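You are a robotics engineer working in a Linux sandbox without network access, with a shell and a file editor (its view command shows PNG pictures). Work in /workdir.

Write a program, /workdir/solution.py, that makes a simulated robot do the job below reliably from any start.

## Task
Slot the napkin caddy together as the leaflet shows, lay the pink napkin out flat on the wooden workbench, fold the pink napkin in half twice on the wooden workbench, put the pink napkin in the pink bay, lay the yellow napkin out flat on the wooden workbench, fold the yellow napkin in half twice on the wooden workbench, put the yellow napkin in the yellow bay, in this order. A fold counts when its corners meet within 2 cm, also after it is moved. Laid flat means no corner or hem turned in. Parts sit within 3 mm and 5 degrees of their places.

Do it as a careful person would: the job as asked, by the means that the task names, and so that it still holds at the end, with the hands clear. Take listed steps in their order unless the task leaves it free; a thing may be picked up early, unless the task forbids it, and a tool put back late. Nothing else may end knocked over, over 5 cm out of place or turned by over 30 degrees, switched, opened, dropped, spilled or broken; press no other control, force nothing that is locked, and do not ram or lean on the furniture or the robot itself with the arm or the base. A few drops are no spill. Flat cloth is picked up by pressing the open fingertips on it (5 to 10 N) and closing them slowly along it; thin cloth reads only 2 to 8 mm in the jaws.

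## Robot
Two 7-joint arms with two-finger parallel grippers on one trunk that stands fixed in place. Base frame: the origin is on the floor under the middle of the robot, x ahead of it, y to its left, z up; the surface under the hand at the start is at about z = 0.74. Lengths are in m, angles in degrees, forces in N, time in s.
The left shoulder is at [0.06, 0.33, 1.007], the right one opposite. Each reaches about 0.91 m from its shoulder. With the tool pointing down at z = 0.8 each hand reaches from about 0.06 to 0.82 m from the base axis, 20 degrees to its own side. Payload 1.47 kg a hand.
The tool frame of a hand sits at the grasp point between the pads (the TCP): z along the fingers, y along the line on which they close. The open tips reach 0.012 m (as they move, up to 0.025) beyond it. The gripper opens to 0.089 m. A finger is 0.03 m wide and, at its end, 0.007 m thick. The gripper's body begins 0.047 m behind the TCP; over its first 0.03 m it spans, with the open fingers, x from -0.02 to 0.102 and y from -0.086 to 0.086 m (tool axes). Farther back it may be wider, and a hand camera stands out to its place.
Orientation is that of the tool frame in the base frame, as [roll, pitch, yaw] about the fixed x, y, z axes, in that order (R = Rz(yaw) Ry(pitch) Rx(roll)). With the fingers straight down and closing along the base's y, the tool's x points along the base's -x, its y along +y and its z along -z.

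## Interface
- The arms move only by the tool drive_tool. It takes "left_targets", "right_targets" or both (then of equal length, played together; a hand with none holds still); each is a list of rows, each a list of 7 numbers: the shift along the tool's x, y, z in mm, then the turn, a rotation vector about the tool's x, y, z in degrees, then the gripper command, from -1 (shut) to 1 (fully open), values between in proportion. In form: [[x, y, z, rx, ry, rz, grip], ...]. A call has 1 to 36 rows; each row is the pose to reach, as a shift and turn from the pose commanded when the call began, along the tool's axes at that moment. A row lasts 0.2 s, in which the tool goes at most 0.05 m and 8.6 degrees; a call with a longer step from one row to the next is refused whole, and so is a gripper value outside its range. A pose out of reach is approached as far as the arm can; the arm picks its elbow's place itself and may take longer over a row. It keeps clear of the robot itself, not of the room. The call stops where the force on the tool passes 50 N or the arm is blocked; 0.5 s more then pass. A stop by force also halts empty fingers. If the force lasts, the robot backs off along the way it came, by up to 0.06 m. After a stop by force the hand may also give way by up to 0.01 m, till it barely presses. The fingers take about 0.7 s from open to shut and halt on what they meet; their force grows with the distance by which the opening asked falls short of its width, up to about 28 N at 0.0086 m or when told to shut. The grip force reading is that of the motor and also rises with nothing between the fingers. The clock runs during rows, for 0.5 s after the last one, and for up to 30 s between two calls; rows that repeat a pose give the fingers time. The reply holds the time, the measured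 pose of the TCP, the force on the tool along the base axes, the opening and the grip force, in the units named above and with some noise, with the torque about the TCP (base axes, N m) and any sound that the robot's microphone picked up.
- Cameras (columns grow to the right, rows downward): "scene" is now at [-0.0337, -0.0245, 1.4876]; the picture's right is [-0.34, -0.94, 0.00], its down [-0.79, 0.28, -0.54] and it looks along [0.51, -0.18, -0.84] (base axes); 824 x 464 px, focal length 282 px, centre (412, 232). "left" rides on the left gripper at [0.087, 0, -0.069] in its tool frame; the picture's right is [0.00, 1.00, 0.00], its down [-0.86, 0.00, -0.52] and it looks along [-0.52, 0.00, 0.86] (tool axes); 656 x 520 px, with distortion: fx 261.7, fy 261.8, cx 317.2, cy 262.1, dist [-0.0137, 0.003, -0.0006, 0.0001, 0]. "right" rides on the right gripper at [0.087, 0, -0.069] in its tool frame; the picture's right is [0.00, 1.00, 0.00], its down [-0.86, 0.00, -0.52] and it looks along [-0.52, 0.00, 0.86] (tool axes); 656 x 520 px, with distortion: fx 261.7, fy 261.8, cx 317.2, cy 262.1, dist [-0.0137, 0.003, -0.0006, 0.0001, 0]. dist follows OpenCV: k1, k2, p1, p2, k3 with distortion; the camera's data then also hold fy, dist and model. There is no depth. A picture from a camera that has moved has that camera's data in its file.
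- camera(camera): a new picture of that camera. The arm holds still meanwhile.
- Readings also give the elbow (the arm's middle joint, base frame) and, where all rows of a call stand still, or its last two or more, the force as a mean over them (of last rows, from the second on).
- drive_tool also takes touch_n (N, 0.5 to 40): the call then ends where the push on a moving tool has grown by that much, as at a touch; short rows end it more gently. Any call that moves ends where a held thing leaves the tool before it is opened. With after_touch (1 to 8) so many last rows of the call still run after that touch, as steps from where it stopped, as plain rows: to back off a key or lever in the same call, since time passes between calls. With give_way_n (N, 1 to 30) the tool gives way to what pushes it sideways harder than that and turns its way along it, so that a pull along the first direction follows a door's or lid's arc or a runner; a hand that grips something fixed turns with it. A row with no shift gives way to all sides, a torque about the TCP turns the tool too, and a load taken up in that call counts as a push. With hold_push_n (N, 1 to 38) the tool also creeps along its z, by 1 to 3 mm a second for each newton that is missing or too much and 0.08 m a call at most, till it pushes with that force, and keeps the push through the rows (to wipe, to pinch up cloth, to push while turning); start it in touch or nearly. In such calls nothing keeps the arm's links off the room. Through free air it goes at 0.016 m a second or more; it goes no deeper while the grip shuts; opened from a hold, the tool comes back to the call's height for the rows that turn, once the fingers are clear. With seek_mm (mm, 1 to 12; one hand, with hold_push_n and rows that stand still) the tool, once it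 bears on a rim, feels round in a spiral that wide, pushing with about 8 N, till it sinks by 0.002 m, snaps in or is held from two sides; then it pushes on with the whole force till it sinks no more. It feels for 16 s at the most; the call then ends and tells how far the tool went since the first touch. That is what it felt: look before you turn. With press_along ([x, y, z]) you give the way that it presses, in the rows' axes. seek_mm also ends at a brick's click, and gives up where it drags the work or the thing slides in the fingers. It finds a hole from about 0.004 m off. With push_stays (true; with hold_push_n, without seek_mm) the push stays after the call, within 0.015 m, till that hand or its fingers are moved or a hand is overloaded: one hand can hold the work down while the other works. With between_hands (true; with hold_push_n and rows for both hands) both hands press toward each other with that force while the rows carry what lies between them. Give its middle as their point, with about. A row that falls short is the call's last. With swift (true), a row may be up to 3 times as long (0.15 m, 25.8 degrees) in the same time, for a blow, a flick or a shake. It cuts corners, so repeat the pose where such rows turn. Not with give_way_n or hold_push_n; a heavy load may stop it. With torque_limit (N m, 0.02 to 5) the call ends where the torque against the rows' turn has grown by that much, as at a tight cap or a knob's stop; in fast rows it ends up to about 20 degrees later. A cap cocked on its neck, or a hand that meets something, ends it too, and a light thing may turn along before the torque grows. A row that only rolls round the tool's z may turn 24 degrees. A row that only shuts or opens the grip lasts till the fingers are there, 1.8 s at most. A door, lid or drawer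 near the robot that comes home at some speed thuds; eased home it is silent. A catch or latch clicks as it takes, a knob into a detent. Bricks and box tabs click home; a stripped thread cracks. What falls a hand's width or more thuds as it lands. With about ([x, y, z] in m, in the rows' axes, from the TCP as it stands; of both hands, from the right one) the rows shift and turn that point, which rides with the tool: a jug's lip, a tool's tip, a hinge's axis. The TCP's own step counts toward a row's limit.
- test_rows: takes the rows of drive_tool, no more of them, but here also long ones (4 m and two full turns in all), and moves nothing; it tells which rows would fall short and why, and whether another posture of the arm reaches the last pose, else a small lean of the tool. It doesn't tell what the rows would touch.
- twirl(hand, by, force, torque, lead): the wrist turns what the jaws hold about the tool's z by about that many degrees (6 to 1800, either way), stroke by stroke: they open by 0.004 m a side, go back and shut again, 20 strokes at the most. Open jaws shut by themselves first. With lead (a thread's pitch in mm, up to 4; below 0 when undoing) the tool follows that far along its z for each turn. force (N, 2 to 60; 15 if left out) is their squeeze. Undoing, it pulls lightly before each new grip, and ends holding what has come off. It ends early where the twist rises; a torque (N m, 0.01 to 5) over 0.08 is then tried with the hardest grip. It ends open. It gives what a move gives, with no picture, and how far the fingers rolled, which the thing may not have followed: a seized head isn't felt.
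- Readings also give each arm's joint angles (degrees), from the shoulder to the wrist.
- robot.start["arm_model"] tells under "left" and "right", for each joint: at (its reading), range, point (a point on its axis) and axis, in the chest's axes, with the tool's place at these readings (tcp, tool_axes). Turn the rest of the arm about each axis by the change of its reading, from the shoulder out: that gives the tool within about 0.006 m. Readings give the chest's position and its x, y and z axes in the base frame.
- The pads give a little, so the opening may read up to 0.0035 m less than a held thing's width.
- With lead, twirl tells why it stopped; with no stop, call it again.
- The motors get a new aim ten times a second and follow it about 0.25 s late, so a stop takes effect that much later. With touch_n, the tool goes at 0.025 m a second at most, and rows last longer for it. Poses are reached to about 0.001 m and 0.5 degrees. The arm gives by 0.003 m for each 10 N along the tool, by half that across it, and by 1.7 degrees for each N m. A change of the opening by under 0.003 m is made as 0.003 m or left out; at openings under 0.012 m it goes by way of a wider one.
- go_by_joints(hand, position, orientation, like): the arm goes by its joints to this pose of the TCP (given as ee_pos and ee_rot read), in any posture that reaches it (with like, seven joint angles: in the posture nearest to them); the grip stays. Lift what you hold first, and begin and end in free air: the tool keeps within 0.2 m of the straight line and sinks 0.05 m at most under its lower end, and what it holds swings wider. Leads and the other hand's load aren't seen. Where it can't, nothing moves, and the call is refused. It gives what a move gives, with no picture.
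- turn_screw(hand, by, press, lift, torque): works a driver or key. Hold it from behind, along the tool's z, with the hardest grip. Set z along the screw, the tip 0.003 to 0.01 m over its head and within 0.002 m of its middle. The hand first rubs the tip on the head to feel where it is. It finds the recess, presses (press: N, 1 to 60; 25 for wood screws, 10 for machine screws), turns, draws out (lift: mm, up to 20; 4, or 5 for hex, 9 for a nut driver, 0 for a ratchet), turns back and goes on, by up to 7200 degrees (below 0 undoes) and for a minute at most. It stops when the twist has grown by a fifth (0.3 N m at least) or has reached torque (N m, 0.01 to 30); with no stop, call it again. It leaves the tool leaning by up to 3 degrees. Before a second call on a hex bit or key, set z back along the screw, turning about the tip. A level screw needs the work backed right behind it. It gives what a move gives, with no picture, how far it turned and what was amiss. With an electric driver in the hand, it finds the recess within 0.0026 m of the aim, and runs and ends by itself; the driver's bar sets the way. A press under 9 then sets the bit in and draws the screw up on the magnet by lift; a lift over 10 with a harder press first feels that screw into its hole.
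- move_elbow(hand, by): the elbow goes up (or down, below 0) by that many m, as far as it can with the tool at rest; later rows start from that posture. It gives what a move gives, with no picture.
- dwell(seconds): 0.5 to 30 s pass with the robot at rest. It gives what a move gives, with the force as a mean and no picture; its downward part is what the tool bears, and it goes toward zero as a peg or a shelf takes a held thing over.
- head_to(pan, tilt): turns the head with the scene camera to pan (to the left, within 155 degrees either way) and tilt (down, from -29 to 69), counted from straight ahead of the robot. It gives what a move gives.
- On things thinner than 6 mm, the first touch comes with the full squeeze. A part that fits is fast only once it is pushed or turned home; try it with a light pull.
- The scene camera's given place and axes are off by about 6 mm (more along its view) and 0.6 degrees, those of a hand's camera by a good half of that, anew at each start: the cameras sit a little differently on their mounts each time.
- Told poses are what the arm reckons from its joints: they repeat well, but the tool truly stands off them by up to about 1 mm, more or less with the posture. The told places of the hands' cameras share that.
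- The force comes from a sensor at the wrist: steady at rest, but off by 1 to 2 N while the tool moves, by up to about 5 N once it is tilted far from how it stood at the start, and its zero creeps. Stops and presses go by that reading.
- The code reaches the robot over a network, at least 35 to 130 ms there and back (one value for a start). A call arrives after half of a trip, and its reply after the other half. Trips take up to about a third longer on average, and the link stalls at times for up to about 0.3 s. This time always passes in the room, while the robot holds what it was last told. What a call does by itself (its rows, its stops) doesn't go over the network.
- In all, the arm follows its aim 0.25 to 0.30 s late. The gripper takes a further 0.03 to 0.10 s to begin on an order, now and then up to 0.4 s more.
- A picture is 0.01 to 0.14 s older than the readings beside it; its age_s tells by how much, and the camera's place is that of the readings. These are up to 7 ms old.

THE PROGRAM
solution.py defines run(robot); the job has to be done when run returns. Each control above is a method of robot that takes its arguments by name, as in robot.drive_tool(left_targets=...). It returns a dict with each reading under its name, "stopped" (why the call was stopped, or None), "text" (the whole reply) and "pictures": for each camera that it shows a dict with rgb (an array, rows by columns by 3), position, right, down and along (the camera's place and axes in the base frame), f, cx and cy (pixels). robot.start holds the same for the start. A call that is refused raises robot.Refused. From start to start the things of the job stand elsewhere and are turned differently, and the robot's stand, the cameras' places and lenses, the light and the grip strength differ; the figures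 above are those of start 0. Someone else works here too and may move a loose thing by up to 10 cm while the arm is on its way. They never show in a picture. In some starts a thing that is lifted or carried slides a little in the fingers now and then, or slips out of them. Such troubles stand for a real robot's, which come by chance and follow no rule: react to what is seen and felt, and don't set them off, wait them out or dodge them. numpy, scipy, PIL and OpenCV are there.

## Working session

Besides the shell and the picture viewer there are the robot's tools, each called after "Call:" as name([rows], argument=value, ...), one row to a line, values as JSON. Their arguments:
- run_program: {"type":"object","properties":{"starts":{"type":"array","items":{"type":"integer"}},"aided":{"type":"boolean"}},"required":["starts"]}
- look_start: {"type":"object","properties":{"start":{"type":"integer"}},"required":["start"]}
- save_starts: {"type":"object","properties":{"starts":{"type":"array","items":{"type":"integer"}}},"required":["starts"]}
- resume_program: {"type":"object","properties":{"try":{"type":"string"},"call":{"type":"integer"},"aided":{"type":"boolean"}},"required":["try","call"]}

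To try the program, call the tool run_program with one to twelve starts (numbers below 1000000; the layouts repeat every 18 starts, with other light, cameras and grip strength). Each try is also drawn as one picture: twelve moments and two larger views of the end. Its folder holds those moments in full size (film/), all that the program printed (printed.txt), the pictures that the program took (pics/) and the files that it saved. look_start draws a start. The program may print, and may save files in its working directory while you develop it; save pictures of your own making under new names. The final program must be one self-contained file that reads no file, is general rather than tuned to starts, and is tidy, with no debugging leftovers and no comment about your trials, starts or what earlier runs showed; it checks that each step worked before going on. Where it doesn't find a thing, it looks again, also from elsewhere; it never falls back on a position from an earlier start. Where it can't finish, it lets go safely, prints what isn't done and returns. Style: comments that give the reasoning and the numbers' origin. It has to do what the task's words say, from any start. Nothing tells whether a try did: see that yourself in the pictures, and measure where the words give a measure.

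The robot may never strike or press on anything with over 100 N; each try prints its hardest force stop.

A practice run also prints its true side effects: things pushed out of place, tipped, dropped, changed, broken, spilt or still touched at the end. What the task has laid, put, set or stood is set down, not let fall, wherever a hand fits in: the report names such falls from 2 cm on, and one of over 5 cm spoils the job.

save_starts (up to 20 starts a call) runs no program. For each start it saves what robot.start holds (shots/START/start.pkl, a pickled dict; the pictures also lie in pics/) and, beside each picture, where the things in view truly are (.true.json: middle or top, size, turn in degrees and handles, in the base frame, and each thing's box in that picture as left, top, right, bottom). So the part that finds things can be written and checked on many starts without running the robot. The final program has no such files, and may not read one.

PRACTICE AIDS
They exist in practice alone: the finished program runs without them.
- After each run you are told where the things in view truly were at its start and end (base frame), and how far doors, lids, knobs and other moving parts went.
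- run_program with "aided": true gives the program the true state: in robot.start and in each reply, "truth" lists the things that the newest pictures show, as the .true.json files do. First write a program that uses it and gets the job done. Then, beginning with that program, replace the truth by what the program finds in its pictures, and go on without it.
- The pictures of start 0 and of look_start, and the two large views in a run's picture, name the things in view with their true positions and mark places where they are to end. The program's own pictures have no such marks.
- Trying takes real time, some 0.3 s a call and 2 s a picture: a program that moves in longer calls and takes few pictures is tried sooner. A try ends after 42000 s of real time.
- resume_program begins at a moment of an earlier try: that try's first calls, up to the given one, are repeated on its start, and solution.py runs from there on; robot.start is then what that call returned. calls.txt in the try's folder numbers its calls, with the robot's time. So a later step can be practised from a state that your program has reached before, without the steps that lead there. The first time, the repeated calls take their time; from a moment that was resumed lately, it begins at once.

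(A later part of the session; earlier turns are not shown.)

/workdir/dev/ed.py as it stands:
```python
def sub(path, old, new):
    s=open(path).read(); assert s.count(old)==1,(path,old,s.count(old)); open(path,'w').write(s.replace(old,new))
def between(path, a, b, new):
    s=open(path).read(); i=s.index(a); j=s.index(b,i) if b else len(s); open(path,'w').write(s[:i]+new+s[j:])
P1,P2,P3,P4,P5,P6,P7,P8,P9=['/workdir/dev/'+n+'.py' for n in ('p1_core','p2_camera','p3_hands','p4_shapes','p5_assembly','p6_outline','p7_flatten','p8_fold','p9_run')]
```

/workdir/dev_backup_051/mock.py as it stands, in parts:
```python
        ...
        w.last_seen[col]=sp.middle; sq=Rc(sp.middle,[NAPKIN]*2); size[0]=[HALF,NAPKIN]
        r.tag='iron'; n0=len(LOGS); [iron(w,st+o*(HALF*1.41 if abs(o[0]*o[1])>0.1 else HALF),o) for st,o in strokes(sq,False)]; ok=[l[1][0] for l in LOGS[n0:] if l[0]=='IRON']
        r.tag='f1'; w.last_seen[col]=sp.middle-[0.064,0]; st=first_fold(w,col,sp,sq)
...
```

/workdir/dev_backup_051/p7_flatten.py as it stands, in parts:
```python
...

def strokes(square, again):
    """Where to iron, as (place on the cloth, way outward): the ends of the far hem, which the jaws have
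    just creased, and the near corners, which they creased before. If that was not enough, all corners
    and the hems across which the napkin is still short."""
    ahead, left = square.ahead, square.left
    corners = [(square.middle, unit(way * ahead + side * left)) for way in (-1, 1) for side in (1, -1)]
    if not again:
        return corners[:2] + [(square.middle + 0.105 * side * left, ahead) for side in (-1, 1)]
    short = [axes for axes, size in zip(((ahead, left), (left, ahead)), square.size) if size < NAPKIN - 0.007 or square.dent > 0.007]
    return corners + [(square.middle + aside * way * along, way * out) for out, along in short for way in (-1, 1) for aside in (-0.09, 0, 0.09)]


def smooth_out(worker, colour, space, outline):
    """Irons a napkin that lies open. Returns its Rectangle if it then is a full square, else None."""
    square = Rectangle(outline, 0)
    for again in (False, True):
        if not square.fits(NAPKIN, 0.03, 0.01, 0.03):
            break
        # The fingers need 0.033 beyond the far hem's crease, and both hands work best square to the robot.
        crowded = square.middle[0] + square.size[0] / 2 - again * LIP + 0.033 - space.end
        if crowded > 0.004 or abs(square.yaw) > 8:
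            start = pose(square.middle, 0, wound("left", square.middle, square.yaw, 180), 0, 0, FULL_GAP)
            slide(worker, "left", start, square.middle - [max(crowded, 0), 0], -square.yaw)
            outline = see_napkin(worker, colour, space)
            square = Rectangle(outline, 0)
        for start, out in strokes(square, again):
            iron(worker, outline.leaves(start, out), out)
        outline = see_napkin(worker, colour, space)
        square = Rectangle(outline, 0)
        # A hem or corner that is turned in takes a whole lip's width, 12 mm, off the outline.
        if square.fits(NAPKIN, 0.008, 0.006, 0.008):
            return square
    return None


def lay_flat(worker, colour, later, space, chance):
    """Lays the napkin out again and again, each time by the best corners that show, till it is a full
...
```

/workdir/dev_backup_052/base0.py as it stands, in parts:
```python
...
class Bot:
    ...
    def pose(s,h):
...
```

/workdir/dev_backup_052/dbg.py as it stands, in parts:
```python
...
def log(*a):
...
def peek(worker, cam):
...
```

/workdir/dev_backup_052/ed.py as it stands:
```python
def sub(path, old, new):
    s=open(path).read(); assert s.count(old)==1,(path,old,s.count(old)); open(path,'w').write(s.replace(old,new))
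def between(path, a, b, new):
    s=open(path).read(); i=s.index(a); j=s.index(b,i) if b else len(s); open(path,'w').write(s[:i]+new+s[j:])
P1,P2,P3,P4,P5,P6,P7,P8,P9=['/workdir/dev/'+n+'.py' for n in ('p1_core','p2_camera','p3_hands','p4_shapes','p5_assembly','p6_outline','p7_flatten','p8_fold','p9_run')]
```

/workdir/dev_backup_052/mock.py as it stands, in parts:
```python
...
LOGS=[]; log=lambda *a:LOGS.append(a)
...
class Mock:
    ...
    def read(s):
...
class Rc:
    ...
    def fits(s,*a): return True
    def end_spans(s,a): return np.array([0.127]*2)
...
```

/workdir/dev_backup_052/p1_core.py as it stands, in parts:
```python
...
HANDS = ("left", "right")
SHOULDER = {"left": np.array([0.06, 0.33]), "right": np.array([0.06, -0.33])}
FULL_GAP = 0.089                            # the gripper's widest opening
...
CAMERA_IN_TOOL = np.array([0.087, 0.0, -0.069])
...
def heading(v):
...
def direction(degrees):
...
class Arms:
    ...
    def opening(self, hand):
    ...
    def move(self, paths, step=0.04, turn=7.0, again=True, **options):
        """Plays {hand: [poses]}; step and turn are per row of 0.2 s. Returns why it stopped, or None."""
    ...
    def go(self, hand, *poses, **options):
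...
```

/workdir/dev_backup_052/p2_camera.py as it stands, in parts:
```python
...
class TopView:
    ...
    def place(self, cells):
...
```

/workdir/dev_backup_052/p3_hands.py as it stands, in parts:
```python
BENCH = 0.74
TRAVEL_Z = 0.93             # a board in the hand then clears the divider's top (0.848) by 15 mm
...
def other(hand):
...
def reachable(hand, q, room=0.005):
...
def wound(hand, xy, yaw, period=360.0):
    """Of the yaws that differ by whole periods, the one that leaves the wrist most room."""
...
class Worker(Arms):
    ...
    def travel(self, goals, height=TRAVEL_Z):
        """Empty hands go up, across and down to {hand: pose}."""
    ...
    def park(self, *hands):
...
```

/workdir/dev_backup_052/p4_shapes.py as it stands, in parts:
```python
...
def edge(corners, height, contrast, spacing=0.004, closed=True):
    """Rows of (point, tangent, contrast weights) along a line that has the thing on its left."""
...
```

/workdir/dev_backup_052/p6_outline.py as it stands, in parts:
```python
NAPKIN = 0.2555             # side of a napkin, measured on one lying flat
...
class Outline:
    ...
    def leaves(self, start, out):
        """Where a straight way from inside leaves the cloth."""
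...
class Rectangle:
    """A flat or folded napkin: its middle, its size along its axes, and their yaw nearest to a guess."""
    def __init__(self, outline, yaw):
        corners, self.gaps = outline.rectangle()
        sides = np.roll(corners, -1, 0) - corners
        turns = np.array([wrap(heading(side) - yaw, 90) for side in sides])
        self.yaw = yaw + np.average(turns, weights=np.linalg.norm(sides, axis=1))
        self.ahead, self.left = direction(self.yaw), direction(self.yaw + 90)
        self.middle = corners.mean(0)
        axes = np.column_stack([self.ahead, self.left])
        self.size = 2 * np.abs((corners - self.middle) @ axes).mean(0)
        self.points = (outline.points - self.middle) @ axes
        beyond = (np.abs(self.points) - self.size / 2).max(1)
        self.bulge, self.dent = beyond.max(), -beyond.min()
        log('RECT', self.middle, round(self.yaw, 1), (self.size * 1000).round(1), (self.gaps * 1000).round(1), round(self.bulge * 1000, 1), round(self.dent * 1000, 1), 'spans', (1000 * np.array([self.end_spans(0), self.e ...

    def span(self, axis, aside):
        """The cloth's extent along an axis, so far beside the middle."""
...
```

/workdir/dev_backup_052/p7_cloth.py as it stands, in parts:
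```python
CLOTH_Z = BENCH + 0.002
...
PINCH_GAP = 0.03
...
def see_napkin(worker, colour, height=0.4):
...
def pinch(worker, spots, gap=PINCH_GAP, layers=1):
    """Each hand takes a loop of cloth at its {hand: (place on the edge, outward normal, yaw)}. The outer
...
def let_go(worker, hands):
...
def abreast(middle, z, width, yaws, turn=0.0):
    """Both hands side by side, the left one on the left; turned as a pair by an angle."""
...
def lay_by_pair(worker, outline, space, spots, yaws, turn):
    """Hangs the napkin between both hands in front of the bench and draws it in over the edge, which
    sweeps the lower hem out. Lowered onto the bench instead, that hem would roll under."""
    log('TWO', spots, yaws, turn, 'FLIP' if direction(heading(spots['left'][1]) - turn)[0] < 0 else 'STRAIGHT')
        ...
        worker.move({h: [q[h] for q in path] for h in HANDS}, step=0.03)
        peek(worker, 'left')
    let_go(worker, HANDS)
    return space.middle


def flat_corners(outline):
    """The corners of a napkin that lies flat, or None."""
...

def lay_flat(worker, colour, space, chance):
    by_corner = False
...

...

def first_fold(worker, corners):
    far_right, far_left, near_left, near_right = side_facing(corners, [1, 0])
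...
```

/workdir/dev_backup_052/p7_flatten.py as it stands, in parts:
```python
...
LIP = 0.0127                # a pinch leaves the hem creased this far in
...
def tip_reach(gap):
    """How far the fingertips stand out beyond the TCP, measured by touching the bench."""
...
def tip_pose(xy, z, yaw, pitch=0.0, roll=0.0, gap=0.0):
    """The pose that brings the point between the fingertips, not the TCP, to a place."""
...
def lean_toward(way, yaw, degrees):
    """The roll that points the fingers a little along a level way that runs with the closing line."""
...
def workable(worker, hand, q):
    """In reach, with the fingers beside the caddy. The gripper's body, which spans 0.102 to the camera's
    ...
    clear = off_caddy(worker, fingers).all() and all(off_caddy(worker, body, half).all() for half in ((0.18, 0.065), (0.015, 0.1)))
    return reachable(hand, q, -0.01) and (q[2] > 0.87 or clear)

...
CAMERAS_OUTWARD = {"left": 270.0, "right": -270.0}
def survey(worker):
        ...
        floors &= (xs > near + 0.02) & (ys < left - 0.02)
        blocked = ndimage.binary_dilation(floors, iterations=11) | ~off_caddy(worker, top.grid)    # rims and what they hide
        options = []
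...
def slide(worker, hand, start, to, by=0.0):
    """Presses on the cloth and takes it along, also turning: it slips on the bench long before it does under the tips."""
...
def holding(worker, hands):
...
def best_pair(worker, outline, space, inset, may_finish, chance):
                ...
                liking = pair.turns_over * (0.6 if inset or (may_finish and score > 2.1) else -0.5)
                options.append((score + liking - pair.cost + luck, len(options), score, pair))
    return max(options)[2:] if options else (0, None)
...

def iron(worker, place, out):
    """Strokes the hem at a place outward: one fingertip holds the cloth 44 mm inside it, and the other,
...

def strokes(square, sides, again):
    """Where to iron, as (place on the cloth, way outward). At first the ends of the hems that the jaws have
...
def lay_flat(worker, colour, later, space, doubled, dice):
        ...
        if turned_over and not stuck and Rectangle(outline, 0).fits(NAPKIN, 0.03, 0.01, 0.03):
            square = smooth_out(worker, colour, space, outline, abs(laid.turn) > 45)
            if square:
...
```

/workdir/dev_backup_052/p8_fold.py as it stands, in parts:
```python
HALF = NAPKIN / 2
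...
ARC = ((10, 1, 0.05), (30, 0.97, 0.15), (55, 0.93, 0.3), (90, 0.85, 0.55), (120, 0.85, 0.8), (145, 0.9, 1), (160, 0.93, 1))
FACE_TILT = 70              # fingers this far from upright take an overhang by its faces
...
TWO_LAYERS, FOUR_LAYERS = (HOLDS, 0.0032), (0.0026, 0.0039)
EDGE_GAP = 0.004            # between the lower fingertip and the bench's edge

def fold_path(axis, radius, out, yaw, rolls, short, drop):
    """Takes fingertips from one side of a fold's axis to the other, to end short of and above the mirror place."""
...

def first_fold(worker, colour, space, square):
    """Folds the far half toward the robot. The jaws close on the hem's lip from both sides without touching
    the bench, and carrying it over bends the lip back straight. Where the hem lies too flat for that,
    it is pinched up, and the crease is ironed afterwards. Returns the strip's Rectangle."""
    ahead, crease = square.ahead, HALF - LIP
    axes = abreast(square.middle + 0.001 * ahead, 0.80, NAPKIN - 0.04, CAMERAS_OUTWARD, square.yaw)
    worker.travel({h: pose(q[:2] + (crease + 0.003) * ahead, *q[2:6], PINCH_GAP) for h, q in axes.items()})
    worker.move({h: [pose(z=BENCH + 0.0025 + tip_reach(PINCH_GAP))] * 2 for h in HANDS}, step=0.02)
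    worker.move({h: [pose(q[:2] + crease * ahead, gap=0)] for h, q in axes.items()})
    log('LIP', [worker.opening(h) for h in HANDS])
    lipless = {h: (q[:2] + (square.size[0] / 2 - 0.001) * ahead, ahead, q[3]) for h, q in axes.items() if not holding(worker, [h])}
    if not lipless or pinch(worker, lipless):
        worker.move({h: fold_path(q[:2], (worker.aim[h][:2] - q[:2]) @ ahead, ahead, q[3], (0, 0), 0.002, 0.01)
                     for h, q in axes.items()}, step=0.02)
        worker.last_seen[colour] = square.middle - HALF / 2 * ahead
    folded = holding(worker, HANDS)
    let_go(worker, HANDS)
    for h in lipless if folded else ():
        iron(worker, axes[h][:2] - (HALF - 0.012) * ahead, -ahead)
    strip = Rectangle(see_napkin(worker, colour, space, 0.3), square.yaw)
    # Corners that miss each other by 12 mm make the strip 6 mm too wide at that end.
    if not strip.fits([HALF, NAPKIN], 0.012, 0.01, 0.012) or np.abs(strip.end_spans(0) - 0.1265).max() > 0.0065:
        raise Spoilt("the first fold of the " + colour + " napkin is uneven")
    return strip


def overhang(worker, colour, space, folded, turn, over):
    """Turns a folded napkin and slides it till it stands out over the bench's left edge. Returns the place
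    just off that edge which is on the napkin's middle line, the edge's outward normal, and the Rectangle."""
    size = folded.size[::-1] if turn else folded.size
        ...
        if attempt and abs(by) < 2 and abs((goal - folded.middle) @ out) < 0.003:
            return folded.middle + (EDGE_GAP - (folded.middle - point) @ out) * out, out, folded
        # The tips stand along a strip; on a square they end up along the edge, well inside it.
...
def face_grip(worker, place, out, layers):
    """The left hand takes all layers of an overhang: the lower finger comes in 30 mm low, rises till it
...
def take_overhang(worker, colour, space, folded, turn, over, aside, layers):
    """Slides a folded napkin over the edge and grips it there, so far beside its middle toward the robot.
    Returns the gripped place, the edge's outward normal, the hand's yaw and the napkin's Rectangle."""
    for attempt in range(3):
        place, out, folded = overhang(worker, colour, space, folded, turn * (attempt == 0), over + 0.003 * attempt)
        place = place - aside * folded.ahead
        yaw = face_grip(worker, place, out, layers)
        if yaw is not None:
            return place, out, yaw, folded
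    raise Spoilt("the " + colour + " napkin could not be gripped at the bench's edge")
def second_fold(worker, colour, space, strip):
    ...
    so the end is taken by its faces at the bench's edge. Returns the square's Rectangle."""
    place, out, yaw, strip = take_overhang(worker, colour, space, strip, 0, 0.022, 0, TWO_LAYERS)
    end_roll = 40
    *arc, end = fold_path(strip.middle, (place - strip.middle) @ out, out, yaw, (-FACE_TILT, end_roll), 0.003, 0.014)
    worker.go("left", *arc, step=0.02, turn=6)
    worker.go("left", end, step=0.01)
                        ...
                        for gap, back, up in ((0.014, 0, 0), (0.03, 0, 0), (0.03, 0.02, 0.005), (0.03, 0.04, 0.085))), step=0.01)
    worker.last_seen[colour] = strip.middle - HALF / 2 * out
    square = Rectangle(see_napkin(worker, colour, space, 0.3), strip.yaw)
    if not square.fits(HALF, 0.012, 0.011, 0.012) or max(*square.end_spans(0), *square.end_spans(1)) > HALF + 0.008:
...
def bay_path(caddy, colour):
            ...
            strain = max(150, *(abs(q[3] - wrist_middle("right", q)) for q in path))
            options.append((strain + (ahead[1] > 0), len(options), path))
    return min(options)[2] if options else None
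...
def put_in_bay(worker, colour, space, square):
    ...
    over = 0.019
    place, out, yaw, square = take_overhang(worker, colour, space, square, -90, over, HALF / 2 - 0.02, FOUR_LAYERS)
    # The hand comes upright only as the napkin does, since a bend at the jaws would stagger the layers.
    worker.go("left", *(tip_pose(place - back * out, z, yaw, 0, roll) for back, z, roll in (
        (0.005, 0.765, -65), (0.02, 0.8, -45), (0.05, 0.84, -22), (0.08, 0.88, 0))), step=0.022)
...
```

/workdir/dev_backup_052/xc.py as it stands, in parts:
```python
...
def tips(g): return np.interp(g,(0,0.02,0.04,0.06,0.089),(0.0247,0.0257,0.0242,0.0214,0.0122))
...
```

```bash
cd /workdir; sed -n 84,112p runs/051_start106/log.txt | cut -c1-230; echo ------; sed -n 168,200p runs/052_start110/log.txt | cut -c1-230; echo -----; sed -n 130,150p runs/052_start112/log.txt | cut -c1-230
```

```text
[  240  119.4 c75] GRIP side right 0 0
[  246  123.9 c76]    {'hand': 'right', 'position': [0.45917638079553597, -0.4194088244163046, 0.93], 'orientation': [180.0, 0.0, 5.689928372077047], 'like': [np.float64(-12.624923205473893), 20, 0, 100, 0, 70, np.float64(-18.3148
[  249  125.1 c77]     r[0.4595, -0.4191, 0.8901][-180.0, 0.1, 5.8] F[0.6, 0.3, 0.5] o0.0297 j7=-18 
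[  250  125.1 c78]    pic v018 right
[  251  126.0 c79]     r[0.4595, -0.4191, 0.8904][-180.0, 0.0, 5.8] F[0.4, 0.4, 0.5] o0.0297 j7=-18 
[  258  130.9 c80]    {'touch_n': 8} r[0.4596, -0.4196, 0.7828][-180.0, 0.1, 5.8] F[0.6, 0.0, 0.5] o0.0297 j7=-19 
[  262  132.3 c81]     r[0.4597, -0.4197, 0.783][180.0, 0.0, 5.7] F[0.62, -0.22, 0.56] o0.0119 j7=-19 
[  265  133.3 c82]     r[0.4593, -0.4197, 0.8033][-180.0, 0.1, 5.8] F[0.3, 0.0, -1.0] o0.0119 j7=-19 
[  270  135.4 c83]     r[0.4461, -0.3317, 0.9303][179.7, 0.0, 3.2] F[0.5, -0.4, 0.3] o0.0000 j7=-4 stopped in row 9 (right hand): the held thing left the tool; the commanded pose is now the measured one
[  271  136.6 c84]     r[0.4461, -0.331, 0.9302][179.7, 0.0, 3.3] F[0.46, -0.43, 0.37] o0.0301 j7=-4 
[  272  137.4 c85]     r[0.4461, -0.331, 0.9302][179.7, 0.0, 3.3] F[0.3, -0.4, 0.4] o0.0301 j7=-4 
[  276  140.0 c86]    {'hand': 'right', 'position': [0.4233358087964417, -0.3093607696907032, 0.9531977238019025], 'orientation': [180.0, -12.999999999999993, 89.82685665661721], 'like': [np.float64(3.251183287803729), 20, 0, 100,
[  278  141.2 c87]     r[0.4231, -0.3091, 0.9535][180.0, -13.1, 89.8] F[1.0, -0.1, 0.5] o0.0886 j7=-100 
[  279  141.2 c88]    pic v019 right
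[  289  146.0 c89]    {'hand': 'right', 'position': [0.4523107425119553, -0.3505014383260731, 0.9331977238019025], 'orientation': [180.0, -12.999999999999993, -84.31007162792297], 'like': [np.float64(-2.9914509731881997), 20, 0, 1
[  291  147.2 c90]     r[0.4529, -0.3502, 0.933][-179.8, -13.1, -84.1] F[-0.02, -0.02, 0.06] o0.0886 j7=99 
[  292  147.2 c91]    pic v020 right
[  293  147.2 c91] side [ 0.4586 -0.3842  0.746 ] -174.85904891336352 202
[  293  147.2 c91] GRIP side right 0 0
[  302  152.1 c92]    {'hand': 'right', 'position': [0.4586080573907012, -0.3842243915847021, 0.93], 'orientation': [180.0, 0.0, 5.140951086636496], 'like': [np.float64(-7.746643413533533), 20, 0, 100, 0, 70, np.float64(-12.887594
[  305  153.9 c93]     r[0.4583, -0.3842, 0.8903][-179.8, 0.1, 5.2] F[0.3, -0.5, 0.3] o0.0301 j7=-13 
[  306  153.9 c94]    pic v021 right
[  308  154.8 c95]     r[0.4583, -0.3842, 0.8903][-179.8, 0.1, 5.2] F[0.5, -0.3, 0.5] o0.0301 j7=-13 
[  313  159.7 c96]    {'touch_n': 8} r[0.4578, -0.3846, 0.7824][179.7, 0.2, 5.2] F[0.3, -0.1, 0.2] o0.0301 j7=-13 
[  317  161.1 c97]     r[0.4577, -0.3845, 0.7823][179.7, 0.2, 5.2] F[0.27, 0.24, 0.22] o0.0119 j7=-13 
[  320  162.1 c98]     r[0.4574, -0.3846, 0.8029][179.7, 0.2, 5.2] F[0.6, -0.2, -0.9] o0.0119 j7=-13 
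[  330  166.2 c99]     r[0.4235, -0.1881, 0.8294][179.6, 0.0, -0.1] F[0.93, 0.12, -1.14] o0.0119 j7=22 
[  331  166.2 c100]    pic v022 right
[  331  166.2 c100] base [-0.19 -0.77  0.  ] 0.08537742612932804
------
[  495  233.7 c142]    {'hand': 'right', 'position': [0.6542052039688024, 0.08457498483001133, 0.93], 'orientation': [180.0, -19.99999999999999, 84.34496221483612], 'like': [np.float64(34.90335265075823), 20, 0, 100, 0, 70, np.flo
[  498  234.9 c143]     r[0.654, 0.0846, 0.8891][-180.0, -20.1, 84.3] F[-0.4, 0.8, -0.1] o0.0300 j7=-55 
[  499  234.9 c144]    pic v028 right
[  499  234.9 c144] end board [0.6553 0.0861 0.746 ] 84.2352515170119 27 23
[  501  236.1 c145]     r[0.6555, 0.0859, 0.8903][179.9, -20.1, 84.3] F[-0.4, 0.5, 0.1] o0.0300 j7=-55 
[  508  239.9 c146]    {'touch_n': 8} r[0.655, 0.0861, 0.8116][-180.0, -20.1, 84.3] F[-0.3, 0.3, 0.8] o0.0300 j7=-57 
[  513  241.4 c147]     r[0.6549, 0.0861, 0.8114][-180.0, -20.0, 84.3] F[-0.23, 0.33, 0.15] o0.0081 j7=-57 
[  516  242.4 c148]     r[0.6548, 0.0864, 0.8312][-180.0, -20.0, 84.3] F[-0.3, 0.2, -0.5] o0.0081 j7=-56 
[  522  244.3 c149]     r[0.6204, 0.0466, 0.9296][179.8, -20.1, 84.9] F[-0.4, 0.7, 0.4] o0.0000 j7=-58 stopped in row 6 (right hand): the held thing left the tool; the commanded pose is now the measured one
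[  525  245.6 c150]     r[0.6204, 0.0467, 0.9297][179.9, -20.1, 84.9] F[-0.37, 0.28, 0.03] o0.0300 j7=-58 
[  528  246.4 c151]     r[0.6204, 0.0467, 0.9296][179.9, -20.1, 84.9] F[-0.3, 0.3, 0.1] o0.0300 j7=-58 
[  533  248.4 c152]    {'hand': 'right', 'position': [0.47297978655012707, -0.20906531547773918, 0.9531977238019026], 'orientation': [-179.99999999999997, -12.999999999999993, 89.90310084974413], 'like': [np.float64(16.32184563706
[  535  249.7 c153]     r[0.4736, -0.2092, 0.9533][-179.9, -13.0, 89.8] F[0.0, 0.3, 0.0] o0.0888 j7=-88 
[  536  249.7 c154]    pic v029 right
[  541  252.4 c155]    {'hand': 'right', 'position': [0.27, -0.55, 1.0], 'orientation': [180.0, 0.0, 70.00000000000003], 'like': [np.float64(-46.332219853869645), 20, 0, 100, 0, 70, np.float64(-116.33221985386965)]} r[0.271, -0.54
[  545  254.5 c156]     r[0.27, -0.5499, 0.9999][179.9, 0.0, 69.8] F[-0.27, 0.19, -0.06] o0.0888 j7=-115 
[  550  257.6 c157]    {'hand': 'left', 'position': [0.6548140695341877, 0.14755034437986603, 0.9931977238019026], 'orientation': [179.99999999999997, -13.000000000000005, -90.00000000000003], 'like': [np.float64(17.05255339153511
[  554  259.7 c158]     l[0.655, 0.1474, 0.9933][179.9, -13.1, -90.0] F[0.08, 0.02, -0.45] o0.0888 j7=-76 
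[  555  259.7 c159]    pic v030 left
[  556  259.7 c159] tray [0.6568 0.0843 0.746 ] -7.0 0.95583373
[  559  262.2 c160]     l[0.6057, 0.1604, 0.9228][-180.0, -13.1, -96.9] F[-0.1, 0.1, -0.2] o0.0888 j7=-86 
[  561  262.2 c161]    pic v031 left
[  561  262.2 c161] end board [0.6005 0.0902 0.746 ] 84.24977371814958 0 0
[  563  263.9 c162]     l[0.6652, 0.1527, 0.9229][-180.0, -13.1, -96.9] F[0.34, 0.01, -0.23] o0.0888 j7=-84 
[  564  263.9 c163]    pic v032 left
[  564  263.9 c163] end board [0.6543 0.0848 0.746 ] 83.84360103829648 28 27
[  564  263.9 c163] GRIP end board right 180 20
[  569  266.8 c164]    {'hand': 'left', 'position': [0.27, 0.47, 1.0], 'orientation': [180.0, 0.0, -70.00000000000003], 'like': [np.float64(-33.69006752597978), 20, 0, 100, 0, 70, np.float64(-103.69006752597977)]} l[0.2698, 0.4698
[  571  268.1 c165]     l[0.2702, 0.4697, 1.0002][179.9, 0.0, -70.0] F[0.1, 0.1, -0.2] o0.0888 j7=-103 
[  576  270.7 c166]    {'hand': 'right', 'position': [0.6542982192990265, 0.08476917294641259, 0.93], 'orientation': [180.0, -19.99999999999999, 83.84360103829647], 'like': [np.float64(34.91173561063021), 20, 0, 100, 0, 70, np.flo
[  578  272.1 c167]     r[0.6546, 0.0849, 0.8902][179.8, -20.3, 84.0] F[-0.1, 0.5, 0.2] o0.0300 j7=-55 
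[  579  272.1 c168]    pic v033 right
[  579  272.1 c168] end board [0.6546 0.0855 0.746 ] 83.86867275843917 28 27
-----
[  404  199.5 c113]    {'hand': 'left', 'position': [0.5906887796335458, -0.03754760242641212, 0.93], 'orientation': [180.0, 0.0, -84.92496059639276], 'like': [np.float64(34.70593030719364), 20, 0, 100, 0, 70, np.float64(-50.21903
[  407  201.6 c114]     l[0.591, -0.0389, 0.8901][-179.9, 0.3, -85.2] F[-0.1, -0.1, -0.5] o0.0301 j7=-50 
[  409  201.6 c115]    pic v023 left
[  409  201.6 c115] end board [ 0.5906 -0.0389  0.746 ] 95.10515725086273 17 19
[  410  202.7 c116]     l[0.5911, -0.04, 0.8905][-179.9, -0.2, -85.2] F[-0.1, 0.4, -0.5] o0.0301 j7=-50 
[  417  206.6 c117]    {'touch_n': 8} l[0.5906, -0.0398, 0.8115][-179.9, -0.1, -85.2] F[-0.1, 0.0, -0.3] o0.0301 j7=-49 
[  421  208.1 c118]     l[0.5906, -0.0398, 0.8115][-179.9, -0.2, -84.7] F[0.12, 0.07, -0.32] o0.0081 j7=-49 
[  425  209.2 c119]     l[0.5901, -0.0394, 0.831][-179.9, -0.1, -84.7] F[-0.3, 0.5, -0.9] o0.0084 j7=-49 
[  427  209.9 c120]     l[0.5905, -0.0396, 0.8387][-179.8, -0.2, -84.7] F[-0.4, 0.2, -0.3] o0.0000 j7=-49 stopped in row 1 (left hand): the held thing left the tool; the commanded pose is now the measured one
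[  431  211.2 c121]     l[0.5906, -0.0396, 0.8387][-179.9, -0.1, -84.7] F[-0.38, 0.15, -0.41] o0.0301 j7=-49 
[  434  212.6 c122]     l[0.5906, -0.0393, 0.9299][-179.9, -0.1, -84.7] F[-0.3, 0.1, -0.9] o0.0301 j7=-49 
[  441  215.2 c123]    {'hand': 'left', 'position': [0.27, 0.47, 1.0], 'orientation': [180.0, 0.0, -70.00000000000003], 'like': [np.float64(-33.69006752597978), 20, 0, 100, 0, 70, np.float64(-103.69006752597977)]} l[0.2695, 0.4702
[  443  216.6 c124]     l[0.2699, 0.4701, 0.9999][179.9, 0.1, -69.8] F[-0.19, 0.22, -0.54] o0.0301 j7=-103 
[  447  219.0 c125]    {'hand': 'right', 'position': [0.5353260621255064, -0.32542740875001, 0.9531977238019026], 'orientation': [180.0, -12.999999999999993, 88.0741308619368], 'like': [np.float64(0.5511629166572636), 20, 0, 100, 
[  450  221.1 c126]     r[0.5356, -0.3251, 0.9535][179.8, -12.8, 88.1] F[0.36, -0.12, 1.04] o0.0887 j7=-100 
[  451  221.1 c127]    pic v024 right
[  456  223.9 c128]    {'hand': 'right', 'position': [0.6516713137220964, -0.09597686509052958, 0.9931977238019026], 'orientation': [-179.99999999999997, -13.000000000000005, 90.00000000000003], 'like': [np.float64(21.580231519806
[  458  226.0 c129]     r[0.6516, -0.0958, 0.9935][-180.0, -13.0, 90.1] F[0.24, -0.04, 0.97] o0.0887 j7=-71 
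[  459  226.0 c130]    pic v025 right
[  460  226.0 c130] tray [ 0.6497 -0.0327  0.746 ] 5.0 0.9053353
[  464  228.6 c131]     r[0.5958, -0.1069, 0.9228][180.0, -13.1, 94.9] F[0.2, 0.1, 1.0] o0.0887 j7=-79 
```

```bash
cd /workdir; rm -f dev/p7_cloth.py.bak; cat > /tmp/e1.py <<'EOF'
exec(open('/workdir/dev/ed.py').read())
sub(P6, """        beyond = (np.abs(self.points) - self.size / 2).max(1)
""", """        # Where the cloth reaches farthest along the diagonals: far left, far right, near left, near right.
        self.tips = self.points[(self.points @ [[1, 1, -1, -1], [1, -1, 1, -1]]).argmax(0)]
        beyond = (np.abs(self.points) - self.size / 2).max(1)
""")
sub(P6, "(1000 * np.array([self.end_spans(0), self.end_spans(1)])).round().ravel())", "(1000 * np.array([self.end_spans(0), self.end_spans(1)])).round().ravel(), 'far', round(1000 * np.linalg.norm(self.tips[0] - self.tips[1]), 1))")

# fold paths
between(P8, "def fold_path(", "def first_fold(", '''def fold_path(axis, radius, out, yaw, rolls, miss, drop):
    """Takes fingertips from one side of a fold's axis to the other. They end above the mirror place, shifted by miss."""
    path = [tip_pose(axis + radius * k * np.cos(np.radians(angle)) * out + miss * angle / 180, CLOTH_Z + radius * k * np.sin(np.radians(angle)),
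                     yaw, 0, rolls[0] + share * (rolls[1] - rolls[0])) for angle, k, share in ARC]
    return path + [tip_pose(axis - radius * out + miss, CLOTH_Z + drop, yaw, 0, rolls[1])]


''')
between(P8, "def first_fold(", "    strip = Rectangle(see_napkin(worker, colour, space, 0.3), square.yaw)", '''def first_fold(worker, colour, space, square):
    """Folds the far half toward the robot. The jaws close on the hem's lip from both sides without touching
    the bench, and carrying it over bends the lip back straight. Where the hem lies too flat for that,
    it is pinched up, and the crease is ironed afterwards. Returns the strip's Rectangle."""
    ahead, left, crease = square.ahead, square.left, HALF - LIP
    # Cloth shears easily, so a napkin often lies as a slight rhombus; the hem is steered to make up for that.
    aside = np.clip(0.6 * square.tips[:, 1] @ [-1, -1, 1, 1] - 0.0018, -0.01, 0.01)
    axes = abreast(square.middle + 0.001 * ahead, 0.80, NAPKIN - 0.04, CAMERAS_OUTWARD, square.yaw)
    worker.travel({h: pose(q[:2] + (crease + 0.003) * ahead, *q[2:6], PINCH_GAP) for h, q in axes.items()})
    worker.move({h: [pose(z=BENCH + 0.0025 + tip_reach(PINCH_GAP))] * 2 for h in HANDS}, step=0.02)
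    worker.move({h: [pose(q[:2] + crease * ahead, gap=0)] for h, q in axes.items()})
    log('LIP', [worker.opening(h) for h in HANDS], 'aside', aside)
    lipless = {h: (q[:2] + (square.size[0] / 2 - 0.001) * ahead, ahead, q[3]) for h, q in axes.items() if not holding(worker, [h])}
    if not lipless or pinch(worker, lipless):
        worker.move({h: fold_path(q[:2], (worker.aim[h][:2] - q[:2]) @ ahead, ahead, q[3], (0, 0), 0.002 * ahead + aside * left, 0.01)
                     for h, q in axes.items()}, step=0.02)
        worker.last_seen[colour] = square.middle - HALF / 2 * ahead
    folded = holding(worker, HANDS)
    let_go(worker, HANDS)
    peek(worker, 'left')
    for h in lipless if folded else ():
        iron(worker, axes[h][:2] - (HALF - 0.012) * ahead, -ahead, 2)
    # The corners that were carried over tend to stand up beside the jaws' marks.
    for side in (left, -left) if folded else ():
        iron(worker, square.middle - 0.11 * ahead + HALF * side, side, 2)
''')

sub(P8, '''    """Turns a folded napkin and slides it till it stands out over the bench's left edge. Returns the place
    just off that edge which is on the napkin's middle line, the edge's outward normal, and the Rectangle."""''',
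'''    """Turns a folded napkin and slides it till it stands out over the bench's left edge. Returns the place
    just off that edge which is on the napkin's middle line, and the napkin's Rectangle."""''')
sub(P8, "return folded.middle + (EDGE_GAP - (folded.middle - point) @ out) * out, out, folded", "return folded.middle + (EDGE_GAP - (folded.middle - point) @ out) * folded.left, folded")
sub(P8, '''    Returns the gripped place, the edge's outward normal, the hand's yaw and the napkin's Rectangle."""''', '''    Returns the gripped place, the hand's yaw and the napkin's Rectangle."""''')
sub(P8, "place, out, folded = overhang(", "place, folded = overhang(")
sub(P8, "yaw = face_grip(worker, place, out, layers)\n        if yaw is not None:\n            return place, out, yaw, folded", "yaw = face_grip(worker, place, folded.left, layers)\n        if yaw is not None:\n            return place, yaw, folded")
sub(P8, """    place, out, yaw, strip = take_overhang(worker, colour, space, strip, 0, 0.022, 0, TWO_LAYERS)
    end_roll = 40
    *arc, end = fold_path(strip.middle, (place - strip.middle) @ out, out, yaw, (-FACE_TILT, end_roll), 0.003, 0.014)
""", """    place, yaw, strip = take_overhang(worker, colour, space, strip, 0, 0.022, 0, TWO_LAYERS)
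    ahead, out, end_roll = strip.ahead, strip.left, 40
    # Hanging in the jaws and being laid in the bay draws the top layer 15 mm toward the hems; half of that is allowed for.
    *arc, end = fold_path(strip.middle, (place - strip.middle) @ out, out, yaw, (-FACE_TILT, end_roll), 0.001 * out + 0.008 * ahead, 0.014)
""")
sub(P8, """    worker.last_seen[colour] = strip.middle - HALF / 2 * out
""", """    peek(worker, 'left')
    # The top corner would stand up, 2 cm clear of the lowest one.
    iron(worker, strip.middle - HALF * out - 0.046 * ahead, -out, 4)
    iron(worker, strip.middle - 0.11 * out - HALF / 2 * ahead, -ahead, 4)
    worker.last_seen[colour] = strip.middle - HALF / 2 * out
""")
sub(P8, """    place, out, yaw, square = take_overhang(worker, colour, space, square, -90, over, HALF / 2 - 0.02, FOUR_LAYERS)""", """    place, yaw, square = take_overhang(worker, colour, space, square, -90, over, HALF / 2 - 0.02, FOUR_LAYERS)""")
sub(P8, "tip_pose(place - back * out, z, yaw, 0, roll) for back, z, roll in (", "tip_pose(place - back * square.left, z, yaw, 0, roll) for back, z, roll in (")
sub(P8, "options.append((strain + (ahead[1] > 0), len(options), path))", "options.append((strain + 100 * (side > 0), len(options), path))")

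# ironing
between(P7, "def iron(", "def strokes(", '''def iron(worker, place, out, layers=1):
    """Strokes the hem at a place outward: one fingertip holds the cloth 44 mm inside it, and the other,
    which bears less, pushes over what stands up."""
    inner = place - 0.044 * out
    # Reaching across gets the arms in each other's way, but close to its shoulder the left one folds up tight and may stick.
    hands = HANDS[::-1] if np.linalg.norm(place - SHOULDER["left"]) < 0.2 else HANDS if place[1] < 0.1 else ["left"]
    for hand in hands:
        yaws = sorted((wound(hand, inner, heading(out) + side) for side in (90, -90)), key=lambda y: abs(y - worker.aim[hand][3]))
        for yaw in yaws:
            start = tip_pose(inner, 0.78, yaw, 0, lean_toward(out, yaw, 1.5))
            stroke = [pose(start[:2] + gap / 2 * out, BENCH + 0.001 + 0.002 * layers + tip_reach(gap), *start[3:6], gap)
                      for gap in (0, 0, 0, *np.linspace(0.013, 0.06, 6))]
            if workable(worker, hand, stroke[0]) and workable(worker, hand, stroke[-1]):
                worker.park(other(hand))
                worker.travel({hand: start})
                worker.go(hand, stroke[0], step=0.02)
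                worker.go(hand, *stroke[1:], hold_push_n=4)
                worker.go(hand, pose(z=TRAVEL_Z))
                log('IRON', hand, place, out)
                return
    log('NOIRON', place, out)


''')
sub(P7, """    return reachable(hand, q, -0.01) and (q[2] > 0.87 or clear)""", """    camera = q[:2] - CAMERA_IN_TOOL[0] * direction(q[3])
    crossed = np.linalg.norm([q[:2], camera] - SHOULDER[other(hand)], axis=1).min() < 0.175      # the robot would keep it off
    return reachable(hand, q, -0.01) and not crossed and (q[2] > 0.87 or clear)""")
between(P7, "def strokes(", "def lay_flat(", '''def strokes(square, again):
    """Where to iron, as (place on the cloth, way outward). At first both ways at each corner, where the jaws
    have left creases; if that was not enough, wherever the napkin is still short."""
    axes = square.ahead, square.left
    if again:
        lines = [(axis, aside) for axis in (0, 1) for aside in (-0.11, -0.055, 0, 0.055, 0.11) if square.span(axis, aside) < NAPKIN - 0.006]
    else:
        lines = itertools.product((0, 1), (-0.11, 0.11))
    return [(square.middle + aside * axes[1 - axis], way * axes[axis]) for axis, aside in lines for way in (-1, 1)]


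def smooth_out(worker, colour, space, outline, far_hem):
    """Irons a napkin that lies open. Returns its Rectangle if it then is a full square whose far corners
    are at least so far apart, else None."""
    square = Rectangle(outline, 0)
    for again in (False, True):
        if not square.fits(NAPKIN, 0.03, 0.01, 0.03):
            break
        # The fingers need 0.033 beyond the far hem's crease, and both hands work best square to the robot.
        crowded = square.middle[0] + square.size[0] / 2 - again * LIP + 0.033 - min(space.end, space.other_napkin)
        if crowded > 0.004 or abs(square.yaw) > 8:
            start = pose(square.middle, 0, wound("left", square.middle, square.yaw, 180), 0, 0, FULL_GAP)
            slide(worker, "left", start, square.middle - [max(crowded, 0), 0], -square.yaw)
            outline = see_napkin(worker, colour, space)
            square = Rectangle(outline, 0)
        for start, out in strokes(square, again):
            iron(worker, outline.leaves(start, out), out)
        outline = see_napkin(worker, colour, space)
        square = Rectangle(outline, 0)
        # A hem or corner that is turned in takes a whole lip's width, 12 mm, off the outline.
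        if square.fits(NAPKIN, 0.008, 0.006, 0.008):
            return square if np.linalg.norm(square.tips[0] - square.tips[1]) > far_hem else None
    return None


''')
sub(P7, "square = smooth_out(worker, colour, space, outline, abs(laid.turn) > 45)", """# A far corner that is tucked under hardly dents the outline, but shortens its hem by 7 mm or more.
            square = smooth_out(worker, colour, space, outline, NAPKIN - (0.007 if attempt < 10 else 0.011))""")
sub(P7, "ndimage.binary_dilation(floors, iterations=11)", "ndimage.binary_dilation(floors, iterations=7)")
sub(P7, """                options.append((score + liking - pair.cost + luck, len(options), score, pair))""", """                # A hem that is nearly in place is taken as it lies: turned, it would bring new creases to the far side.
                cost = pair.cost + (score > 2.1) * abs(pair.turn) / 200
                options.append((score + liking - cost + luck, len(options), score, pair))""")
EOF
python3 /tmp/e1.py; cat dev/mock.py | head -80
```

```text
exec(open('/workdir/dev/lib.py').read())
if os.path.exists('/workdir/dev/p9_run.py'): exec(open('/workdir/dev/p9_run.py').read())
LOGS=[]; log=lambda *a:LOGS.append(a)
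class Refused(Exception): pass
class Mock:
    Refused=Refused
    def __init__(s):
        s.q={'left':pose((0.3,0.4),1.0,180,0,0,0.089),'right':pose((0.3,-0.4),1.0,-180,0,0,0.089)}; s.start=s.read(); s.worst={}; s.tag=''
    def read(s):
        r={'stopped':None}
        for h,q in s.q.items():
            w=q[3]-wrist_middle(h,q)
            r.update({h+'_ee_pos':q[:3].tolist(),h+'_ee_rot':Rotation.from_matrix(tool_axes(q)).as_euler('xyz',degrees=True).tolist(),h+'_opening':max(q[6],0.003),h+'_contact_force':[0,0,0],h+'_joint angles':[0]*6+[w if h=='left' else -w]})
        return r
    def note(s,h,q):
        for k,v in (('reach',reach_left(h,q)),('room',room_left(h,q)),('wrist',168-abs(q[3]-wrist_middle(h,q)))):
            if v<s.worst.get((s.tag,h,k),(0,))[0]: s.worst[s.tag,h,k]=(round(v,3),q.round(3))
    def drive_tool(s,**k):
        for h in HANDS:
            rows=k.get(h+'_targets')
            if rows is None: continue
            assert 1<=len(rows)<=36
            q0=s.q[h].copy(); A=tool_axes(q0); P,Rp=q0[:3],A; q=q0
            for r in rows:
                p=q0[:3]+A@np.array(r[:3])/1000; R=A@Rotation.from_rotvec(r[3:6],degrees=True).as_matrix()
                assert np.linalg.norm(p-P)<=0.0501 and np.degrees(Rotation.from_matrix(Rp.T@R).magnitude())<=8.6,(r,s.tag)
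                P,Rp=p,R; y,pi,ro=Rotation.from_matrix(R@FINGERS_DOWN).as_euler('ZYX',degrees=True)
                q=pose(p,p[2],q[3]+wrap(y-q[3]),pi,-ro,(r[6]+1)/2*FULL_GAP); s.note(h,q)
            s.q[h]=q
        return s.read()
    def go_by_joints(s,hand,position,orientation,like):
        y,pi,ro=Rotation.from_matrix(Rotation.from_euler('xyz',orientation,degrees=True).as_matrix()@FINGERS_DOWN).as_euler('ZYX',degrees=True)
        near=wrist_middle(hand,position)+(like[6] if hand=='left' else -like[6])
        s.q[hand]=pose(position,position[2],near+wrap(y-near),pi,-ro,s.q[hand][6]); s.note(hand,s.q[hand]); return s.read()
    def dwell(s,seconds): return s.read()
class Rc:
    def __init__(s,m,size,yaw=0): s.middle=np.array(m,float); s.size=np.array(size,float); s.yaw=yaw; s.ahead=direction(yaw); s.left=direction(yaw+90); s.top=None
    def fits(s,*a): return True
    def end_spans(s,a): return np.array([0.127]*2)
if __name__=='x':
  import json
  RealRect=Rectangle
  for n in range(18):
    T=json.load(open(glob.glob(f'shots/{n}/**/*scene*.true.json',recursive=True)[0])); T=T if isinstance(T,list) else T.get('things',T); c=[t for t in T if t['name']=='napkin caddy'][0]
    r=Mock(); w=Worker(r); w.view=lambda cam:None; cyaw=[v for k,v in c.items() if 'turn' in k or 'yaw' in k][0]+90; w.caddy=Frame.level(c['centre'][:2],BASE_Z,cyaw)
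    sp=Space(X0[n],X0[n]+0.3,w.caddy.xy[1]+0.37,LEFT[n]); size=[[HALF,NAPKIN]]
    def see_napkin(worker,colour,space,height=0.4):
        xy=worker.last_seen[colour]; worker.look('left',xy,height,wound('left',xy,180)); return Rc(xy,size[0])
    napkin_in_bay=lambda w,c,h:Rc(bay_of(w.caddy,c)[0],[HALF]*2); Rectangle=lambda o,y:o; bench_edge=lambda *a:None; base_in=lambda *a:None
    for col in ('pink','yellow'):
        w.last_seen[col]=sp.middle; sq=Rc(sp.middle,[NAPKIN]*2); size[0]=[HALF,NAPKIN]
        r.tag='iron'; n0=len(LOGS); [iron(w,st+o*(HALF*1.41 if abs(o[0]*o[1])>0.1 else HALF),o) for st,o in strokes(sq,True,False)]; ok=[l[1][0] for l in LOGS[n0:] if l[0]=='IRON']
        r.tag='f1'; w.last_seen[col]=sp.middle-[0.064,0]; st=first_fold(w,col,sp,sq)
        r.tag='f2'; sq=second_fold(w,col,sp,st); size[0]=[HALF,HALF]; sq.size=np.array([HALF,HALF])
        r.tag='bay'+col; put_in_bay(w,col,sp,sq)
    print(n,round(cyaw),ok,r.worst)
```

```bash
cd /workdir; python3 - <<'EOF'
exec(open('/workdir/dev/ed.py').read())
sub('dev/mock.py', "s.top=None", "s.top=None; s.tips=np.array([[1,1],[1,-1],[-1,1],[-1,-1]])*s.size/2")
sub('dev/mock.py', "strokes(sq,True,False)", "strokes(sq,False)")
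sub('dev/mock.py', "print(n,round(cyaw),ok,r.worst)", "print(n,round(cyaw),''.join(ok),[l[1].round(2) for l in LOGS if l[0]=='NOIRON'],{k:v[0] for k,v in r.worst.items()}); LOGS.clear()")
EOF
cat dev/lib.py | head -40; python3 -c "
__name__='x'
exec(open('dev/mock.py').read())" 2>&1 | cut -c1-400
```

```text
__name__='x'; exec(open('/workdir/dev/t1.py').read()); log=lambda *a:None; state=peek=log
import os
for p in ('p5_assembly','p6_outline','p7_flatten','p8_fold'):
    if os.path.exists(f'/workdir/dev/{p}.py'): exec(open(f'/workdir/dev/{p}.py').read())
class W: pass
def mounts(run):
    l=[x for x in open(run+'/log.txt') if ' CAL ' in x][-1]; a=re.findall(r'array\(\[([^\]]*)\]',l)
    return {h:np.array([float(v) for v in x.split(',')]) for h,x in zip(HANDS,a)}
def cview(run,n,m=None):
    d=load(f'{run}/v{n:03d}.png'); m=m or mounts(run); d['view']=View(d['pic'],d['name'],m.get(d['name'],np.zeros(6))); return d
LEFT=[.308,.408,.558,.558,.408,.408,.408,.458,.458,.458,.458,.408,.258,.508,.458,.408,.458,.458]
X0=[.25,.25,.25,.3,.25,.25,.25,.25,.2,.2,.2,.2,.2,.25,.3,.25,.2,.2]
0 0 llllllll [] {('baypink', 'right', 'wrist'): np.float64(-28.597)}
1 0 llllllll [] {('baypink', 'right', 'wrist'): np.float64(-12.835), ('iron', 'right', 'wrist'): np.float64(-12.835)}
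2 0 llllllll [] {}
3 0 llllllll [] {}
4 -2 llllllll [] {('baypink', 'right', 'wrist'): np.float64(-5.294), ('iron', 'right', 'wrist'): np.float64(-5.294)}
5 0 llllllll [] {('baypink', 'right', 'wrist'): np.float64(-12.835), ('iron', 'right', 'wrist'): np.float64(-12.835)}
6 0 llllllll [] {('baypink', 'right', 'wrist'): np.float64(-12.835), ('iron', 'right', 'wrist'): np.float64(-12.835)}
7 0 llllllll [] {('baypink', 'right', 'wrist'): np.float64(-4.342), ('iron', 'right', 'wrist'): np.float64(-4.342)}
8 -5 llrllrll [] {}
9 2 llrllrll [] {('baypink', 'right', 'wrist'): np.float64(-6.583), ('iron', 'right', 'wrist'): np.float64(-6.583)}
10 0 llrllrll [] {('baypink', 'right', 'wrist'): np.float64(-3.021), ('iron', 'right', 'wrist'): np.float64(-3.021)}
11 183 llllllll [] {('bayyellow', 'right', 'wrist'): np.float64(-16.06)}
12 -12 llllllll [] {('baypink', 'right', 'wrist'): np.float64(-20.593), ('iron', 'right', 'wrist'): np.float64(-20.593)}
13 0 llllllll [] {}
14 0 llllllll [] {('baypink', 'right', 'wrist'): np.float64(-5.326), ('iron', 'right', 'wrist'): np.float64(-5.326)}
15 0 llllllll [] {('baypink', 'right', 'wrist'): np.float64(-12.835), ('iron', 'right', 'wrist'): np.float64(-12.835)}
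16 0 llrllrll [] {('baypink', 'right', 'wrist'): np.float64(-3.021), ('iron', 'right', 'wrist'): np.float64(-3.021)}
17 0 llrllrll [] {('baypink', 'right', 'wrist'): np.float64(-3.021), ('iron', 'right', 'wrist'): np.float64(-3.021)}
```

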